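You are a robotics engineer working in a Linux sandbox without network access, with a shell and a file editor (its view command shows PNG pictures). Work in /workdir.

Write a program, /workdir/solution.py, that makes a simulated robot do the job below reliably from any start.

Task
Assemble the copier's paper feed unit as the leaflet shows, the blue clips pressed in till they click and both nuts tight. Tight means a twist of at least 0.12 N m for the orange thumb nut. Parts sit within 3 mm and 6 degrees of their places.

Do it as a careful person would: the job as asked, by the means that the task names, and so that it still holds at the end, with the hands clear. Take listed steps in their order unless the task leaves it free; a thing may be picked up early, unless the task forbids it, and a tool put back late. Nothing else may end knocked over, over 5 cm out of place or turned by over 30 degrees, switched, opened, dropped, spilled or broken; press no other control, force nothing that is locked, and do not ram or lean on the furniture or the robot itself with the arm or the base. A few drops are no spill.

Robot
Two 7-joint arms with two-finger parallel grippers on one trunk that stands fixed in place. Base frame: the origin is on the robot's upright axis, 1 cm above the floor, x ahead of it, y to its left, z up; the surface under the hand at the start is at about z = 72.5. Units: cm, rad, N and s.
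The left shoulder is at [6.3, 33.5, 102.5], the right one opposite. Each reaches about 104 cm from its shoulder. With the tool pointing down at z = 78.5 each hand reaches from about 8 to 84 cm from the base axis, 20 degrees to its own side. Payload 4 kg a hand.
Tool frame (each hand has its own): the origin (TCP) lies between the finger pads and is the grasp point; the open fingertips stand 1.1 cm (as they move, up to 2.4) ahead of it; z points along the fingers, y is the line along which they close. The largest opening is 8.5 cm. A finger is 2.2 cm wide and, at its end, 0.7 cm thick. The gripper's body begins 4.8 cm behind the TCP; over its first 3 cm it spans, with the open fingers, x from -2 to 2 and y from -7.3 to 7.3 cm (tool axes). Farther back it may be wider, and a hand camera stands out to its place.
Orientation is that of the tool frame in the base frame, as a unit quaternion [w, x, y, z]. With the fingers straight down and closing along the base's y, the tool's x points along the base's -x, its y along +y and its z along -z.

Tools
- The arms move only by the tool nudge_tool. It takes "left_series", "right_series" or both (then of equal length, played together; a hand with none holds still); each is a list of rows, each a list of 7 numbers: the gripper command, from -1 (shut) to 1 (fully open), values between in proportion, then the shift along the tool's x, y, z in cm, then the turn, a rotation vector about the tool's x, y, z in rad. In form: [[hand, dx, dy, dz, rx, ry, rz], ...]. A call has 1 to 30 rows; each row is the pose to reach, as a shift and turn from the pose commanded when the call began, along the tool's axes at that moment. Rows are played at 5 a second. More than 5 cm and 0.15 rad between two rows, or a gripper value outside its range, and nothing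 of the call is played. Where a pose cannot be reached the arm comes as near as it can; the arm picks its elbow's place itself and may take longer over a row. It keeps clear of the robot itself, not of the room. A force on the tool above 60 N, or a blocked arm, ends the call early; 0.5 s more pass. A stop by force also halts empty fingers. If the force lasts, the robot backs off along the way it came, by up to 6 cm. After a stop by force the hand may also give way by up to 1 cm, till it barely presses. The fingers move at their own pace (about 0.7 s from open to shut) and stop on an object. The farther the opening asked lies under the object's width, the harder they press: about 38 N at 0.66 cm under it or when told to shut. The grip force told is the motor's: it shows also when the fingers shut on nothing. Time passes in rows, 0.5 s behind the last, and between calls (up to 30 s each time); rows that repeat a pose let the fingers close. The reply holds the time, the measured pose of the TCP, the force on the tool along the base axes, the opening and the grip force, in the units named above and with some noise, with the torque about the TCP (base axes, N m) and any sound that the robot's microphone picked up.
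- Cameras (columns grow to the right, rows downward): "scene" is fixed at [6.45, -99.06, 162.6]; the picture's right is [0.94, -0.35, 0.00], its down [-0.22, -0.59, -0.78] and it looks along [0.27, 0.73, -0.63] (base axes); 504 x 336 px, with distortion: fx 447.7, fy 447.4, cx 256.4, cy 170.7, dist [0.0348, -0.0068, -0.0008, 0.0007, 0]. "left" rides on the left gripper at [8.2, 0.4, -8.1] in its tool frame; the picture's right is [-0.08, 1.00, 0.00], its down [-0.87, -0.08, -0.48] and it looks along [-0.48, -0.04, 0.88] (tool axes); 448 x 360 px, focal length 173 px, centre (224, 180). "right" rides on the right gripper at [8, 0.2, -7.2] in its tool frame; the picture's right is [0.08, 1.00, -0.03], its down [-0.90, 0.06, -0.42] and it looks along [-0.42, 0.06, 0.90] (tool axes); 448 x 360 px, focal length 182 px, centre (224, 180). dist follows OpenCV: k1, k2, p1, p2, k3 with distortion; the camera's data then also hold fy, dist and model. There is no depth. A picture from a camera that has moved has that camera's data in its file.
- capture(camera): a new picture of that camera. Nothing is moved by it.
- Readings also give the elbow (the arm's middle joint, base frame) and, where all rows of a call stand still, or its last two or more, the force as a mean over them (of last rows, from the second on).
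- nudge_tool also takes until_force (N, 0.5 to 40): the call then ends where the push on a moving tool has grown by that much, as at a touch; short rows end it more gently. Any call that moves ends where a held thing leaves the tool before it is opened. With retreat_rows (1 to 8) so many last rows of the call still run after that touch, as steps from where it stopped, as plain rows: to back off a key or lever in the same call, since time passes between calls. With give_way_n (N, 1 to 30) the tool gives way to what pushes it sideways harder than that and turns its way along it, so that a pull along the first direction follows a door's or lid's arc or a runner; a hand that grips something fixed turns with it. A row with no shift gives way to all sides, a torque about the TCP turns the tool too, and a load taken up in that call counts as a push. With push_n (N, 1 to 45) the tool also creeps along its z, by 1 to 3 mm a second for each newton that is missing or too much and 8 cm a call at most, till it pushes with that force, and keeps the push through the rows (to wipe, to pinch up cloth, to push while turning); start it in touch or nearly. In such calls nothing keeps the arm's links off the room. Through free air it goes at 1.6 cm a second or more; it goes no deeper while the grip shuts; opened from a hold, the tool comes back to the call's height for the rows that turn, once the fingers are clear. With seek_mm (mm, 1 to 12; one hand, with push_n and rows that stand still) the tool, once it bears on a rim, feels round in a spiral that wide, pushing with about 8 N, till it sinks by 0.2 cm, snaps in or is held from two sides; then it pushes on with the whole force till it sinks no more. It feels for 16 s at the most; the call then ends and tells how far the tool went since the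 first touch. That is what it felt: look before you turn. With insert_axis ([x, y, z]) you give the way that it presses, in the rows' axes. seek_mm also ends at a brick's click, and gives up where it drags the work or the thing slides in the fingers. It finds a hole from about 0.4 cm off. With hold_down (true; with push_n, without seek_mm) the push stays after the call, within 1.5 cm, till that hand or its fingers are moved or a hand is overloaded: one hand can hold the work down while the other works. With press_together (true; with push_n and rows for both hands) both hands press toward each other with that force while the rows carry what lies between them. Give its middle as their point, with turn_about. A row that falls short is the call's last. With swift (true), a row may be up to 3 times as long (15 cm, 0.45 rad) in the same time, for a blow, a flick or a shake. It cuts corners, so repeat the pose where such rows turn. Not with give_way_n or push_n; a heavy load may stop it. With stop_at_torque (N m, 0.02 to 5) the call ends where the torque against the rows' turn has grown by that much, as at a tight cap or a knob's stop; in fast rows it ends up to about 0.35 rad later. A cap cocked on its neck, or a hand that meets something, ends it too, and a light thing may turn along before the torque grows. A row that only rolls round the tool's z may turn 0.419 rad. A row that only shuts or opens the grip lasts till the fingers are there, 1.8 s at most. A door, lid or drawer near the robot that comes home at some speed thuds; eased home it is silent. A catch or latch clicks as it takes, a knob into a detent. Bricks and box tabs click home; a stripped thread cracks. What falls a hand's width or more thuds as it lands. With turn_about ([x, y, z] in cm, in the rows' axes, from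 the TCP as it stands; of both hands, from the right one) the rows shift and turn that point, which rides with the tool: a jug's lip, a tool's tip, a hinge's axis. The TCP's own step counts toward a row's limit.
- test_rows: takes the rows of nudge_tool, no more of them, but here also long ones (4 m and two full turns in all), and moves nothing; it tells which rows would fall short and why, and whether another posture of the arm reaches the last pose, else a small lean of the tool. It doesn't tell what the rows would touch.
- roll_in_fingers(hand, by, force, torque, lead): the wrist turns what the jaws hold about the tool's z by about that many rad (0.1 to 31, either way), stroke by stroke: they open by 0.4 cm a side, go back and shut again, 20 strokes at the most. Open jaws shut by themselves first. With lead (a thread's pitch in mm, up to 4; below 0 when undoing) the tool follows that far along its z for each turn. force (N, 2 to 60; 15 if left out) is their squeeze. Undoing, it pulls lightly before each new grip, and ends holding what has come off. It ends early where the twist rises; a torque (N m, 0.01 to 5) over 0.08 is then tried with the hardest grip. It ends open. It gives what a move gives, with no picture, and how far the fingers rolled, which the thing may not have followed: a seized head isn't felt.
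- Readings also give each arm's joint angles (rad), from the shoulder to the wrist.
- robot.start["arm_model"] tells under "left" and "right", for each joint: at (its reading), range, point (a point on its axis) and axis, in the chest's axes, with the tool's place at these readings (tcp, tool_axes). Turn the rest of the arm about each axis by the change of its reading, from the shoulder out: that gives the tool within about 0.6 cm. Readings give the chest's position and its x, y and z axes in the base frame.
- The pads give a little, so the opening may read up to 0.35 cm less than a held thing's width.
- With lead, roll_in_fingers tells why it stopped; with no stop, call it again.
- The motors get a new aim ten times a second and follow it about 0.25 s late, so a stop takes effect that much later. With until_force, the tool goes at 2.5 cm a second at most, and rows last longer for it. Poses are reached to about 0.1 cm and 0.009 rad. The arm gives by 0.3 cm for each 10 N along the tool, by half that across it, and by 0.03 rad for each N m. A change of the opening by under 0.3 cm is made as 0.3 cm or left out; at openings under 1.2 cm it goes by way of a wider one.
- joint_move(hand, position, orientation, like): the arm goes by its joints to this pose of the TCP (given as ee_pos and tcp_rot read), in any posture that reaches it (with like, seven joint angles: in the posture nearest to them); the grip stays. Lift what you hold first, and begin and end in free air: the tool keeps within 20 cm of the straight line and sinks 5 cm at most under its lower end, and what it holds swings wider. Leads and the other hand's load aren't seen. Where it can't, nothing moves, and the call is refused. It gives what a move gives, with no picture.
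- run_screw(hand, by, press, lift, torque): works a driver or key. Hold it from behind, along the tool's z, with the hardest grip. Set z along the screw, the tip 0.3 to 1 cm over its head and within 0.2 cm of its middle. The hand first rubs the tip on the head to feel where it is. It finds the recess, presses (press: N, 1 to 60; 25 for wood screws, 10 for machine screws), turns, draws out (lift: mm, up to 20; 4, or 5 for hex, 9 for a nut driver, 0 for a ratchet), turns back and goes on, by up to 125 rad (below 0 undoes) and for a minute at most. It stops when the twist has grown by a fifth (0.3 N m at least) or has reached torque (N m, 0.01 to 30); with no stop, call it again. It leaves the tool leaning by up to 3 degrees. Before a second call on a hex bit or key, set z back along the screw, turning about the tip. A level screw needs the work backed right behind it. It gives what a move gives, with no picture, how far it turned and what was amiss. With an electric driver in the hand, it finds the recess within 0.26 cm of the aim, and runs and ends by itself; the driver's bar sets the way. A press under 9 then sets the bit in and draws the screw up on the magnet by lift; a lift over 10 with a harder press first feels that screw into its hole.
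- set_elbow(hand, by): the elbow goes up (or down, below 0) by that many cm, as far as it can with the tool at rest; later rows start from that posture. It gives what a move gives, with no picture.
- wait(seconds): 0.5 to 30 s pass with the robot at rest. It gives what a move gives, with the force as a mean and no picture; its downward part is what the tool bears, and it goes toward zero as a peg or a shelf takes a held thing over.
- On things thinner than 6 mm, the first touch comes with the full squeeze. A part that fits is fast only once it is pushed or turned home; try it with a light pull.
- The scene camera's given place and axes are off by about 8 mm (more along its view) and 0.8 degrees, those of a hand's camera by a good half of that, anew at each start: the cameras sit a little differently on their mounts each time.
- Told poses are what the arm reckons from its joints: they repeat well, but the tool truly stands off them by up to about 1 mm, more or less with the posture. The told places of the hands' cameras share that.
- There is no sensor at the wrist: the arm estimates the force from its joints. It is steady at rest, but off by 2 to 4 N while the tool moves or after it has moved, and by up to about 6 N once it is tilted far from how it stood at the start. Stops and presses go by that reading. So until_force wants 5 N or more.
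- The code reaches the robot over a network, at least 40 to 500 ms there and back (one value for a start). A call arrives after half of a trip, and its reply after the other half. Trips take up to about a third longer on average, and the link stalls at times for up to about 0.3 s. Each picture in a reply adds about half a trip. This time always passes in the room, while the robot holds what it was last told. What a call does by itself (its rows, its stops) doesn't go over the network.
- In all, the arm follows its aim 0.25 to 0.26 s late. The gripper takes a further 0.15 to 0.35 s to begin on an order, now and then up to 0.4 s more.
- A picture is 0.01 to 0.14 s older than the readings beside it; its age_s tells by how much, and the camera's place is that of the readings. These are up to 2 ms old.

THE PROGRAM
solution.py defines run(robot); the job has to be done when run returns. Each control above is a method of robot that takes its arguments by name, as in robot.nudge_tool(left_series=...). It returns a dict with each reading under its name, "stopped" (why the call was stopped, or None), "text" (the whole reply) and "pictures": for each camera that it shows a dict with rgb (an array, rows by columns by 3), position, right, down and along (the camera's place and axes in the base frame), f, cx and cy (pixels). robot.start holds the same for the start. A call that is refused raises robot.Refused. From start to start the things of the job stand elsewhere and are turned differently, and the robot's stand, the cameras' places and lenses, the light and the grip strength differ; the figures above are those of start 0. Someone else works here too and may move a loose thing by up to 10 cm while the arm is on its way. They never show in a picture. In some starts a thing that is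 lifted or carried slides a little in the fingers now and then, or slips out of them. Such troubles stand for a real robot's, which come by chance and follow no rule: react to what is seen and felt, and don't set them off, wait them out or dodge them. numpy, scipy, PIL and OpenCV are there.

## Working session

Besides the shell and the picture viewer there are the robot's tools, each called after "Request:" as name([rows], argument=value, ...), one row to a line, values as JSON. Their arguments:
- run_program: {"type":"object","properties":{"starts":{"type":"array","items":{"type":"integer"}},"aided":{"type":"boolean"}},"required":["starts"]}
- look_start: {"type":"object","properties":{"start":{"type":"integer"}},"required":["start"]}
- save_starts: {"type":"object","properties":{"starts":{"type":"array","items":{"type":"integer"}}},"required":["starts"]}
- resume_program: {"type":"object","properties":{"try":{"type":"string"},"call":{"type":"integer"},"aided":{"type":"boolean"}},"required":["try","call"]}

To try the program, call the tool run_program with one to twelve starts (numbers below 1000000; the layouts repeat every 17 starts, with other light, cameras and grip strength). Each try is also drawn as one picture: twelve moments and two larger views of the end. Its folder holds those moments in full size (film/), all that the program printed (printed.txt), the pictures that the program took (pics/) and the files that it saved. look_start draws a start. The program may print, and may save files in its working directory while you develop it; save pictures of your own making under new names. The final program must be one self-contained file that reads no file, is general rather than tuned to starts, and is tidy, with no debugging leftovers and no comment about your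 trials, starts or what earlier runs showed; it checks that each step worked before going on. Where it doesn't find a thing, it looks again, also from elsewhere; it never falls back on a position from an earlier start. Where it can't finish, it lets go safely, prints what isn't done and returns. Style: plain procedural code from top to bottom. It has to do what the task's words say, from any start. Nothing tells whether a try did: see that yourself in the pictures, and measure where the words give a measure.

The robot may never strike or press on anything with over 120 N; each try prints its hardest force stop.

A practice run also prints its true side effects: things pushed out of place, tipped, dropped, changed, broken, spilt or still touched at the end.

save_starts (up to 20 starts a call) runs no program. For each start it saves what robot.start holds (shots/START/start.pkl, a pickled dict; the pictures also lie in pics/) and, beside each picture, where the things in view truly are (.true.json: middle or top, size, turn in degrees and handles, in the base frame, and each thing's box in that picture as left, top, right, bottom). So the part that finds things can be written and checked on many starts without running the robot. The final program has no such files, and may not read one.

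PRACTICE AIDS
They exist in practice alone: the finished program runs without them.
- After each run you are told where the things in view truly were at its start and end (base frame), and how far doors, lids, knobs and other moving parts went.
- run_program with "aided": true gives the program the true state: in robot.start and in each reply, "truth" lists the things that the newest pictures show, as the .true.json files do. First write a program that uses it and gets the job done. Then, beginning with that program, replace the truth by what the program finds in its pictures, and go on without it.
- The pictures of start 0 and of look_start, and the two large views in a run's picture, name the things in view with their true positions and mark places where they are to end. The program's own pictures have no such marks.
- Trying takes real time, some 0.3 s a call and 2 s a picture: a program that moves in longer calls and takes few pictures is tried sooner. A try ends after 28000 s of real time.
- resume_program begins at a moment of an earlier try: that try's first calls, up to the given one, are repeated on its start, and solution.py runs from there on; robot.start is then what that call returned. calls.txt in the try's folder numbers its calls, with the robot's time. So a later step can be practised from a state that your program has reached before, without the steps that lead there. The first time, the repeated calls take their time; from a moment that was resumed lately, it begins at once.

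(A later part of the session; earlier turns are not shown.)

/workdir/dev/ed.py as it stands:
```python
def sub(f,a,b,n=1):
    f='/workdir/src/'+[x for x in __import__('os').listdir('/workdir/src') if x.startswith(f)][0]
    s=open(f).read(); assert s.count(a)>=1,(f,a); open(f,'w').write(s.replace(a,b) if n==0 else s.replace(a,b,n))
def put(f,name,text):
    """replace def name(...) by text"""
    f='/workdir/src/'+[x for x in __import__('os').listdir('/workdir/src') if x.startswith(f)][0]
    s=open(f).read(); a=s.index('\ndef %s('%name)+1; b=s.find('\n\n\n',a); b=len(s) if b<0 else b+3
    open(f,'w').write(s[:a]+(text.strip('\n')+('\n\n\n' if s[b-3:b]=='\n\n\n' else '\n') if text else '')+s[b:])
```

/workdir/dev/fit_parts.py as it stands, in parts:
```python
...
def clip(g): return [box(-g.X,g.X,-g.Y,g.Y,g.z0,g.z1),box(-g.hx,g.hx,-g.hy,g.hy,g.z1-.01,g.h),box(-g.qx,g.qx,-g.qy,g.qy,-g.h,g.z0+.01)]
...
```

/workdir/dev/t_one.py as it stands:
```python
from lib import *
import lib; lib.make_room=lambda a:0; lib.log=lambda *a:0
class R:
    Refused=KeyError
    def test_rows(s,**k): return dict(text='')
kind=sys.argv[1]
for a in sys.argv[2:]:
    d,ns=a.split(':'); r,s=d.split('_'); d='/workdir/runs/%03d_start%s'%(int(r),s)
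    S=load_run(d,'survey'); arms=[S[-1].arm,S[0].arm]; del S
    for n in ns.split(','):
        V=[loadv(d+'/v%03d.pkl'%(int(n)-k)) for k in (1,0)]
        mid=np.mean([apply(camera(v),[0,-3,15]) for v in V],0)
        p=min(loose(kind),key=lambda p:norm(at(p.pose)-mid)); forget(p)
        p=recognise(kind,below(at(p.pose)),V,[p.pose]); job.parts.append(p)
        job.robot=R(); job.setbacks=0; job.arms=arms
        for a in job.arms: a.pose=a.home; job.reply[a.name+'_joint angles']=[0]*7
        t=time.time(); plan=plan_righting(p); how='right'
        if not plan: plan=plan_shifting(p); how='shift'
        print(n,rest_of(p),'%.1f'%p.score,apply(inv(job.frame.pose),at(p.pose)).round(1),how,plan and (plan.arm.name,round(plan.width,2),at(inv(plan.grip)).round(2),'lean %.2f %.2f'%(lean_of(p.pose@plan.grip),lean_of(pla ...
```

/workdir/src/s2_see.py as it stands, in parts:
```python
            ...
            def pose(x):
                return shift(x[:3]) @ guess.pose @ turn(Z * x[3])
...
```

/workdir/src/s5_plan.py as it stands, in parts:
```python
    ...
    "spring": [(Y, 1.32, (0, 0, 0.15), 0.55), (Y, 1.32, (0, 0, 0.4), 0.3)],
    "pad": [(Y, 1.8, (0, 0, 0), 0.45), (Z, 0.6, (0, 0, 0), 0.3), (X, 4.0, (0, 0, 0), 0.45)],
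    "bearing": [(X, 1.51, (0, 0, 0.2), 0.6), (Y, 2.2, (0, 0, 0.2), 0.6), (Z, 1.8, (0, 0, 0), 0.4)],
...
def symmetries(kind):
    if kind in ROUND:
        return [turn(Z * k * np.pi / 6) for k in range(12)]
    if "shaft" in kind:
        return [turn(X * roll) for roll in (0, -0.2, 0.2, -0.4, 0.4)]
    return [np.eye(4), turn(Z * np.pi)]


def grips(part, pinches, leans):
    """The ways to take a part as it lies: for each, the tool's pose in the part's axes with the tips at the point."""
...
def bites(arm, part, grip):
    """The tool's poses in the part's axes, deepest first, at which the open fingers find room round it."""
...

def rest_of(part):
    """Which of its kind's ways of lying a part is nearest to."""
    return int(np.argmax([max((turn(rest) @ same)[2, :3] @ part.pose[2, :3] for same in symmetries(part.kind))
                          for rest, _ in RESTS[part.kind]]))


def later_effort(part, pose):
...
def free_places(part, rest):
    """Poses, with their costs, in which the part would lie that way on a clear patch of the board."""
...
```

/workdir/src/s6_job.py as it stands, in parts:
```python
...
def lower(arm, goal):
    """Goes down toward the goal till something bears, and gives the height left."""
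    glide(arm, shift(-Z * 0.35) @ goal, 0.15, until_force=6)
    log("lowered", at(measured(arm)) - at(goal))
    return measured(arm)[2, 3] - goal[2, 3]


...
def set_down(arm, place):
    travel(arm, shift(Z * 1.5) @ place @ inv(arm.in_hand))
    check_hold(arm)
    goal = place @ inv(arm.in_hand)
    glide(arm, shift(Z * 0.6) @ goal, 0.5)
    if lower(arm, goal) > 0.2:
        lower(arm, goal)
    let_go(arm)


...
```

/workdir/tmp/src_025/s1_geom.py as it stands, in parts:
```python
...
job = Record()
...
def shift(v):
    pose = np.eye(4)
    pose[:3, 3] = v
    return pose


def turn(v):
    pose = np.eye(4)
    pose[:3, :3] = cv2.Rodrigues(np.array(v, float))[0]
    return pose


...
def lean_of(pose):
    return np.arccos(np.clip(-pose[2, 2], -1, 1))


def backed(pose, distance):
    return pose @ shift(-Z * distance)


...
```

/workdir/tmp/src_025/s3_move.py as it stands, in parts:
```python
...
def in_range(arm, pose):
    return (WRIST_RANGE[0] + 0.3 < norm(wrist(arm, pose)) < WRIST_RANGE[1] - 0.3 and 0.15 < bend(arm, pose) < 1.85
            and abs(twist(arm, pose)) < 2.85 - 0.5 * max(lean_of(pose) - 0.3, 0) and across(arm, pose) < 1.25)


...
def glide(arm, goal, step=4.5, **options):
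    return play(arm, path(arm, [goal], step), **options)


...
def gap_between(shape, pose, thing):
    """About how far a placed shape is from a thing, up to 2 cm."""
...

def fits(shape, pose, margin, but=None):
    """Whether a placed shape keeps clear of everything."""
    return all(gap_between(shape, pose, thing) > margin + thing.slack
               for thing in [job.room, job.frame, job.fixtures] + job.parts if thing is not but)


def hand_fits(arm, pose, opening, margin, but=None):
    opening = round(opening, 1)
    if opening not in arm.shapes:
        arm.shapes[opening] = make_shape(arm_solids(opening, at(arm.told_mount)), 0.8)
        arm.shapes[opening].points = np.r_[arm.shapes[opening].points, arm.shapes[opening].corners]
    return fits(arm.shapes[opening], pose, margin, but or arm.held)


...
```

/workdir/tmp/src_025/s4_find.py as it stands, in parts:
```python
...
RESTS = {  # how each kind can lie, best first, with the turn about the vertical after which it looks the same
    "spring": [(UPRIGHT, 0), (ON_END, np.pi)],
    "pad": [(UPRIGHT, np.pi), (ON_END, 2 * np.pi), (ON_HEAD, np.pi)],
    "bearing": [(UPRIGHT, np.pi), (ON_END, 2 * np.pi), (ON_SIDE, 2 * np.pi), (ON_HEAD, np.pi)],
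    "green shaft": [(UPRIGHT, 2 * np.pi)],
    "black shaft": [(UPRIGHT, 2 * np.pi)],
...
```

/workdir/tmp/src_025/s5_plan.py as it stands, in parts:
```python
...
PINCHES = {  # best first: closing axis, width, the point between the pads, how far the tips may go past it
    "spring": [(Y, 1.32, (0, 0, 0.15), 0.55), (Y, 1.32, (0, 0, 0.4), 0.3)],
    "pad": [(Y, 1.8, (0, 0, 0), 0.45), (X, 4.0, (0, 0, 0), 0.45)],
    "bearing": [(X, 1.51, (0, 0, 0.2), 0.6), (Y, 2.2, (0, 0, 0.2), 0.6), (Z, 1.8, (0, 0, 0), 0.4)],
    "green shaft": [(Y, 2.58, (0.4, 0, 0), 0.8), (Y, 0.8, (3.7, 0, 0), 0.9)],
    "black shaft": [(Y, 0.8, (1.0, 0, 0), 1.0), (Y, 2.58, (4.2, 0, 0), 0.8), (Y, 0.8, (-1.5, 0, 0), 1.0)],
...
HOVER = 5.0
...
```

```bash
cd /workdir/dev; cat > e_.py <<'EOF'
from ed import *
sub('s5','''"pad": [(Y, 1.8, (0, 0, 0), 0.45), (Z,''','''"pad": [(Y, 1.8, (0, 0, z), 0.45) for z in (0, -0.25)] + [(Z,''')
put('s5','rest_of','''
def rest_of(part):
    """Which of its kind's ways of lying a part is nearest to."""
    return int(np.argmax([max((turn(rest) @ same)[2, :3] @ part.pose[2, :3] for same in symmetries(part.kind))
                          - 2 * (period is TIPS) for rest, period in RESTS[part.kind]]))
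''')
put('s3','fits','''
def fits(shape, pose, margin, but=None):
    """Whether a placed shape keeps clear of everything. After setbacks, it may brush what is only roughly known."""
    daring = 0.1 * np.clip(job.setbacks - 1, 0, 3)
    return all(gap_between(shape, pose, thing) > margin + (thing.slack and thing.slack - daring)
               for thing in [job.room, job.frame, job.fixtures] + job.parts if thing is not but)
''')
sub('s6','''    goal = place @ inv(arm.in_hand)
    glide(arm, shift(Z * 0.6) @ goal, 0.5)
    if lower(arm, goal) > 0.2:
        lower(arm, goal)
''','''    goal = shift(-Z * 0.2) @ place @ inv(arm.in_hand)
    glide(arm, shift(Z * 0.8) @ goal, 0.5)
    if lower(arm, goal) > 0.4:
        lower(arm, goal)
''')
EOF
python e_.py; sed -i 's/job.setbacks=0; job.arms=arms/job.setbacks=int(os.environ.get("SB",0)); job.arms=arms/' t_one.py; SB=3 python t_one.py spring 25_103:72 23_8:75 & python t_one.py pad 25_118:70,74 21_13:42 21_7:62 > /tmp/o2; wait; cat /tmp/o2;  SB=3 python t_one.py clip 24_111:191
```

```text
72 2 1.2 [ 2.8 -7.3  0.6] right ('right', np.float64(1.26), array([ 0.47, -0.  ,  2.4 ]), 'lean 0.40 0.67', 'tilt 0.50') 1s
75 0 3.5 [-0.1 -3.6  1.2] shift ('right', np.float64(1.26), array([ 0.  , -0.  ,  2.76]), 'lean 0.00 0.00', 'tilt 0.00') 12s
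70 4 8.4 [-10.9  -9.8   0.3] shift ('left', np.float64(1.77), array([0.  , 0.  , 2.28]), 'lean 0.00 0.00', 'tilt 3.14') 2s
74 4 6.8 [ 1.  11.1  0.3] shift ('right', np.float64(1.77), array([-0.  ,  0.  ,  2.28]), 'lean 0.00 0.00', 'tilt 3.14') 2s
42 0 15.6 [ 3.6 -9.   0.7] shift ('right', np.float64(3.69), array([ 0.  , -0.  ,  2.41]), 'lean 0.25 0.28', 'tilt 0.00') 1s
62 0 9.5 [ 3.9 -9.2  0.8] shift ('right', np.float64(3.72), array([-0.6 , -0.  ,  2.33]), 'lean 0.25 0.44', 'tilt 0.00') 1s
191 1 7.4 [11.3 16.   0.1] shift None 1s
```

```bash
cd /workdir/dev; cat t_one.py > t_two.py; cat >> t_two.py <<'EOF'
        targets=free_places(p,RESTS[kind][2][0]); print(len(targets),[round(c,1) for _,c in targets[:12]])
        for arm,grip in product(job.arms,grips(p,PINCHES[kind][:2],[0.9,1.0])):
            start=p.pose@grip.pose
            if in_range(arm,start) and in_range(arm,backed(start,HOVER)):
                ends=[q@s for q,_ in targets for s in symmetries(kind)]
                e1=[e for e in ends if lean_of(e@grip.pose)<1.1]; e2=[e for e in e1 if in_range(arm,e@grip.pose)]
                B=list(bites(arm,p,grip))
                print(arm.name,grip.cost,'%.2f'%lean_of(start),len(e1),len(e2),len(B),hand_fits(arm,backed(start,HOVER-grip.depth),8.5,.4),[sum(hand_fits(arm,e@b[0],grip.width+.6,.1,p) for e in e2) for b in B[:3]], [round(gap_between(arm.shapes[2.3],start@shift([a,0,.1]),job.room),2) for a in (-.6,0,.6)] if 2.3 in arm.shapes else '')
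            else: print(arm.name,'out',end=' ')
EOF
python t_two.py pad 25_118:70,74
```

```text
70 4 8.4 [-10.9  -9.8   0.3] shift ('left', np.float64(1.77), array([0.  , 0.  , 2.28]), 'lean 0.00 0.00', 'tilt 3.14') 2s
48 [np.float64(10.5), np.float64(10.5), np.float64(3.4), np.float64(10.5), np.float64(10.5), np.float64(10.5), np.float64(10.5), np.float64(10.5), np.float64(10.5), np.float64(4.9), np.float64(10.5), np.float64(10.5)]
right out right out right out right out right out right out right out right out right out right out right out right out right out right out right out right out left out left out left 0.0 0.90 48 18 0 True [] [np.float64(-0.87), np.float64(-0.4), np.float64(0.07)]
left 0.0 1.00 48 23 0 True [] [np.float64(-1.01), np.float64(-0.5), np.float64(0.0)]
left 0.0 1.00 48 17 0 False [] [np.float64(-2.1), np.float64(-2.6), np.float64(-3.11)]
left 0.0 0.90 48 14 0 True [] [np.float64(-1.25), np.float64(-1.47), np.float64(-1.6)]
left out left out left out left out left 0.3 0.90 48 18 12 True [0, 0, 0] [np.float64(-0.63), np.float64(-0.16), np.float64(0.31)]
left 0.3 1.00 48 22 10 True [0, 0, 0] [np.float64(-0.76), np.float64(-0.26), np.float64(0.25)]
left 0.3 1.00 48 16 0 False [] [np.float64(-1.85), np.float64(-2.36), np.float64(-2.86)]
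left 0.3 0.90 48 14 0 True [] [np.float64(-1.0), np.float64(-1.47), np.float64(-1.35)]
left out left out 74 4 6.8 [ 1.  11.1  0.3] shift ('right', np.float64(1.77), array([-0.  ,  0.  ,  2.28]), 'lean 0.00 0.00', 'tilt 3.14') 2s
48 [np.float64(10.3), np.float64(10.3), np.float64(3.4), np.float64(3.2), np.float64(4.1), np.float64(10.3), np.float64(10.3), np.float64(10.3), np.float64(5.0), np.float64(3.1), np.float64(3.5), np.float64(10.3)]
right out right out right 0.0 0.90 48 17 0 True [] [np.float64(-0.87), np.float64(-0.4), np.float64(0.07)]
right 0.0 1.00 48 17 0 True [] [np.float64(-1.01), np.float64(-0.5), np.float64(0.0)]
right 0.0 1.00 48 16 0 False [] [np.float64(-1.94), np.float64(-2.44), np.float64(-2.95)]
right 0.0 0.90 48 16 0 True [] [np.float64(-1.14), np.float64(-1.38), np.float64(-1.49)]
right out right out right out right out right 0.3 0.90 48 17 12 True [0, 0, 0] [np.float64(-0.63), np.float64(-0.16), np.float64(0.31)]
right 0.3 1.00 48 17 8 True [0, 0, 0] [np.float64(-0.76), np.float64(-0.26), np.float64(0.25)]
right 0.3 1.00 48 16 0 False [] [np.float64(-1.69), np.float64(-2.2), np.float64(-2.7)]
right 0.3 0.90 48 16 0 True [] [np.float64(-0.9), np.float64(-1.37), np.float64(-1.43)]
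right out right out left 0.0 1.00 48 13 0 False [] [np.float64(-2.1), np.float64(-2.6), np.float64(-3.11)]
left 0.0 0.90 48 11 0 False [] [np.float64(-1.25), np.float64(-1.47), np.float64(-1.6)]
left out left out left out left out left 0.0 0.90 48 12 0 True [] [np.float64(-0.87), np.float64(-0.4), np.float64(0.07)]
left 0.0 1.00 48 16 0 False [] [np.float64(-1.01), np.float64(-0.5), np.float64(0.0)]
left 0.3 1.00 48 13 0 False [] [np.float64(-1.85), np.float64(-2.36), np.float64(-2.86)]
left 0.3 0.90 48 11 0 False [] [np.float64(-1.0), np.float64(-1.47), np.float64(-1.36)]
left out left out left out left out left 0.3 0.90 48 12 12 True [0, 0, 0] [np.float64(-0.63), np.float64(-0.16), np.float64(0.31)]
left 0.3 1.00 48 16 0 False [] [np.float64(-0.76), np.float64(-0.26), np.float64(0.25)]
```

```bash
cd /workdir && cat build.sh && wc -l src/*.py && ls dev runs | head -100
```

```text
#!/bin/bash
# build.sh [extra dev files]
cd /workdir; cat src/s*.py "$@" > solution.py; python -m py_compile solution.py && wc -l solution.py
  278 src/s1_geom.py
  237 src/s2_see.py
  344 src/s3_move.py
  386 src/s4_find.py
  141 src/s5_plan.py
  292 src/s6_job.py
 1678 total
dev:
base0.py
crop.py
dbg.py
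e1.py
e2.py
e3.py
e4.py
e_.py
ed.py
eng0.py
fit_fing.py
fit_frame.py
fit_parts.py
fit_parts2.py
frameP.pkl
lib.py
pics.py
rep.sh
show.py
t_all.py
t_b4.py
t_cand.py
t_cand2.py
t_cand3.py
t_cand4.py
t_ff.py
t_find.py
t_flip.py
t_flip2.py
t_g2.py
t_g3.py
t_guide.py
t_hand.py
t_hold.py
t_joints.py
t_leaf.py
t_leaf2.py
t_mem.py
t_miss.py
t_mosaic.py
t_off.py
t_one.py
t_pad.py
t_plan.py
t_pm.py
t_post.py
t_rec.py
t_s2.py
t_s3.py
t_s4.py
t_slide.py
t_sp.py
t_sp2.py
t_spring.py
t_start.py
t_stock.py
t_two.py
t_z.py
x1.py
x10.py
x11.py
x2.py
x3.py
x4.py
x5.py
x6.py
x7.py
x8.py
x9.py

runs:
002_start0
003_start0
004_start0
006_start0
007_start0
008_start0
008_start13
009_start0
009_start13
009_start8
010_start0
010_start3
011_start0
012_start0
012_start13
012_start16
012_start2
012_start5
012_start8
013_start0
013_start13
013_start17
013_start2
013_start22
013_start25
014_start0
014_start1
014_start13
```

```bash
cd /workdir && cat src/s5_plan.py
```

```text
# ---------------------------------------------------------------- choosing a grip

PINCHES = {  # best first: closing axis, width, the point between the pads, how far the tips may go past it
    "spring": [(Y, 1.32, (0, 0, 0.15), 0.55), (Y, 1.32, (0, 0, 0.4), 0.3)],
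    "pad": [(Y, 1.8, (0, 0, z), 0.45) for z in (0, -0.25)] + [(Z, 0.6, (0, 0, 0), 0.3), (X, 4.0, (0, 0, 0), 0.45)],
    "bearing": [(X, 1.51, (0, 0, 0.2), 0.6), (Y, 2.2, (0, 0, 0.2), 0.6), (Z, 1.8, (0, 0, 0), 0.4)],
    "green shaft": [(Y, 2.58, (0.4, 0, 0), 0.8), (Y, 0.8, (3.7, 0, 0), 0.9)],
    "black shaft": [(Y, 0.8, (1.0, 0, 0), 1.0), (Y, 2.58, (4.2, 0, 0), 0.8), (Y, 0.8, (-1.5, 0, 0), 1.0)],
    "clip": [(Y, 1.76, (0, 0, 0.65), 0.65), (Y, 3.0, (0, 0, -0.24), 0.4), (X, 1.36, (0, 0, -0.24), 0.4),
             (Z, 1.92, (0, 0, 0), 0.4)],
    "guide": [(Y, 0.38, (x, 0, 0.35), 0.42) for x in (0, -2, 2)] + [(Y, 3.0, (x, 0, -0.38), 0.5) for x in (0, -2, 2)]
             + [(unit(Z - 0.15 * a * Y), 0.53, (0, 1.25 * a, -0.38), 0.4) for a in SIDES]
             + [(unit(Y + 0.55 * a * Z), 2.85, (0, -0.3 * a, 0.16), 0.3) for a in SIDES],
    "nut": [(Y, 1.98, (0, 0, 0.3), 0.5)],
}
HOVER = 5.0


def symmetries(kind):
    if kind in ROUND:
        return [turn(Z * k * np.pi / 6) for k in range(12)]
    if "shaft" in kind:
        return [turn(X * roll) for roll in (0, -0.2, 0.2, -0.4, 0.4)]
    return [np.eye(4), turn(Z * np.pi)]


def grips(part, pinches, leans):
    """The ways to take a part as it lies: for each, the tool's pose in the part's axes with the tips at the point."""
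    found = []
    for (rank, (axis, width, point, depth)), same in product(enumerate(pinches), symmetries(part.kind)):
        axis, down = same[:3, :3] @ axis, -part.pose[2, :3]
        signs = SIDES if "shaft" in part.kind or axis[2] else [1]
        for sign, lean in product(signs, np.unique(np.outer(SIDES, leans))):
            if abs(axis @ down) < (0.85 if part.kind == "guide" else 0.45):
                pose, along = shift(job.scale * np.array(point)), unit(down - axis * (axis @ down))
                pose[:3, :3] = np.c_[np.cross(sign * axis, along), sign * axis, along]
                if along[2] < -0.9 and "shaft" not in part.kind:
                    pose = turned(pose, swing(along, -Z))
                short = 0.35 * abs(np.sin(2 * lean)) * (part.kind != "spring")  # a finger's corner holds a flat face
                pose = backed(pose @ turn(Y * lean), fingertip(width * job.scale) + short)
                found.append(Record(pose=pose, width=width * job.scale, depth=depth * job.scale, cost=0.3 * rank))
    return found


def effort(arm, pose):
    """How awkward a pose is for an arm."""
    stretch = norm(wrist(arm, pose))
    failures = sum(norm(at(pose) - at(other)) < 8 and angle_of(inv(pose) @ other) < 0.65 for other in arm.failed)
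    return (2 * lean_of(pose) + max(abs(twist(arm, pose)) - 1.8, 0) + 3 * max(across(arm, pose) - 0.85, 0)
            + 0.02 * stretch + 0.15 * max(stretch - 68, 0) + 2 * max(0.5 - bend(arm, pose), 0) + 2 * failures)


def bites(arm, part, grip):
    """The tool's poses in the part's axes, deepest first, at which the open fingers find room round it."""
    fingers, found = make_shape(finger_solids(grip.width + 0.1), 0.4), []
    if hand_fits(arm, backed(part.pose @ grip.pose, HOVER - grip.depth), 8.5, 0.4):
        asides = [0] + [-0.3, 0.3, -0.6, 0.6] * (part.kind != "nut")
        for depth, aside in product(np.arange(grip.depth, 0.05, -0.07), asides):
            pose = grip.pose @ shift([aside, 0, depth])
            if gap_between(fingers, part.pose @ pose, part) > 0.04:
                found += [(abs(aside) / 2 - depth - spare / 3, pose, spare) for spare in (1.0, 0.5)]
    return (bite for _, *bite in sorted(found, key=lambda bite: bite[0])
            if hand_fits(arm, part.pose @ bite[0], grip.width + bite[1], 0.1, part))


def plan_move(part, targets, pinches, leans):
    """The easiest hand and grip that take a part to one of the targets, each given as (pose, cost); or None."""
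    options, chance = [], np.random.default_rng(job.setbacks)
    for arm, grip in product(job.arms, grips(part, pinches, leans)):
        start = part.pose @ grip.pose
        if in_range(arm, start) and in_range(arm, backed(start, HOVER)):
            ends = [(cost, pose @ same) for pose, cost in targets for same in symmetries(part.kind)]
            ends = [(cost + effort(arm, end @ grip.pose) + 0.1 * angle_of(inv(part.pose) @ end), end)
                    for cost, end in ends if lean_of(end @ grip.pose) < 1.1 and in_range(arm, end @ grip.pose)]
            ends = sorted(ends, key=lambda end: end[0])[:24]
            if ends:
                cost = grip.cost + effort(arm, start) + ends[0][0] + 0.5 * max(job.setbacks - 1, 0) * chance.random()
                options.append((cost, arm, grip, [end for _, end in ends]))
    tests = 0
    for _, arm, grip, ends in sorted(options, key=lambda option: option[0]):
        clear = ((pose, spare, end) for pose, spare in bites(arm, part, grip) for end in ends
                 if hand_fits(arm, end @ pose, grip.width + 0.6, 0.1, part))
        for pose, spare, end in islice(clear, 2 if tests < 24 else 0):
            start, tests = part.pose @ pose, tests + 1
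            laden = Record(**{**vars(arm), "held": part, "in_hand": inv(pose), "width": grip.width})
            make_room(arm)
            if reachable(arm, route(arm, backed(start, HOVER)) + [start] + route(laden, end @ pose, start)):
                return Record(arm=arm, part=part, grip=pose, width=grip.width, spare=spare, target=end)


def rest_of(part):
    """Which of its kind's ways of lying a part is nearest to."""
    return int(np.argmax([max((turn(rest) @ same)[2, :3] @ part.pose[2, :3] for same in symmetries(part.kind))
                          - 2 * (period is TIPS) for rest, period in RESTS[part.kind]]))


def later_effort(part, pose):
    """How awkward it will be to take a part by its top, if it lies on its side in this pose."""
    if abs(pose[2, 2]) > 0.99:
        return 0
    tool = shift(at(pose)) @ turn(Z * heading(pose[:, 2])) @ DOWN @ turn(Y * 0.9)
    near, far = backed(tool, 3), backed(tool, 3 + HOVER)
    return min([effort(arm, far) for arm in job.arms if in_range(arm, near) and in_range(arm, far)
                and hand_fits(arm, shift(Z * 0.7) @ near, 4, 0.2, part) and hand_fits(arm, far, 8.5, 0.7, part)],
               default=10)


def free_places(part, rest):
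    """Poses, with their costs, in which the part would lie that way on a clear patch of the board."""
    spots = apply(job.frame.pose, grid(span(33, 1), np.arange(-14, 12), [0.4]))
    room = np.min([outside(thing.shape, apply(inv(thing.pose), spots))
                   for thing in [job.frame, job.fixtures] + job.parts if thing is not part], 0)
    handy = np.mean([arm.shoulder for arm in job.arms], 0) + 40 * X
    cost = (0.5 * np.maximum(5 - room, 0) + 0.02 * norm(spots - at(part.pose), axis=1)
            + 0.03 * norm((spots - handy)[:, :2], axis=1) + 100 * (room < part.shape.high.max() + 0.5))
    height = -apply(turn(rest), part.shape.corners)[:, 2].min() - (0.1 if part.kind == "spring" else 0.4)
    places = []
    for _ in range(4):
        spot = spots[cost.argmin()]
        poses = [shift(spot + Z * height) @ turn(Z * yaw) @ turn(rest) for yaw in np.arange(12) * np.pi / 6]
        places += [(pose, cost.min() + later_effort(part, pose)) for pose in poses if cost.min() < 100]
        cost[norm(spots - spot, axis=1) < 8] = 200
    return places


def plan_righting(part):
    """A move that sets the part down nearer to upright."""
    leans = [0] if part.kind in LONG else [0.25, 0.4] if part.kind == "spring" else [0.55, 0.7, 0.9, 1.0]
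    for rest, _ in RESTS[part.kind][:rest_of(part)]:
        plan = plan_move(part, free_places(part, rest), PINCHES[part.kind], leans)
        if plan:
            return plan


def plan_shifting(part):
    """A move that sets the part down the same way up where it is easier to take. A clip is held by its plate."""
    places = [(pose, cost + (norm(at(pose) - at(part.pose)) < 4))
              for pose, cost in free_places(part, RESTS[part.kind][rest_of(part)][0])]
    return plan_move(part, places, PINCHES[part.kind][part.kind == "clip":], (0, 0.25, 0.5, 0.75))
```

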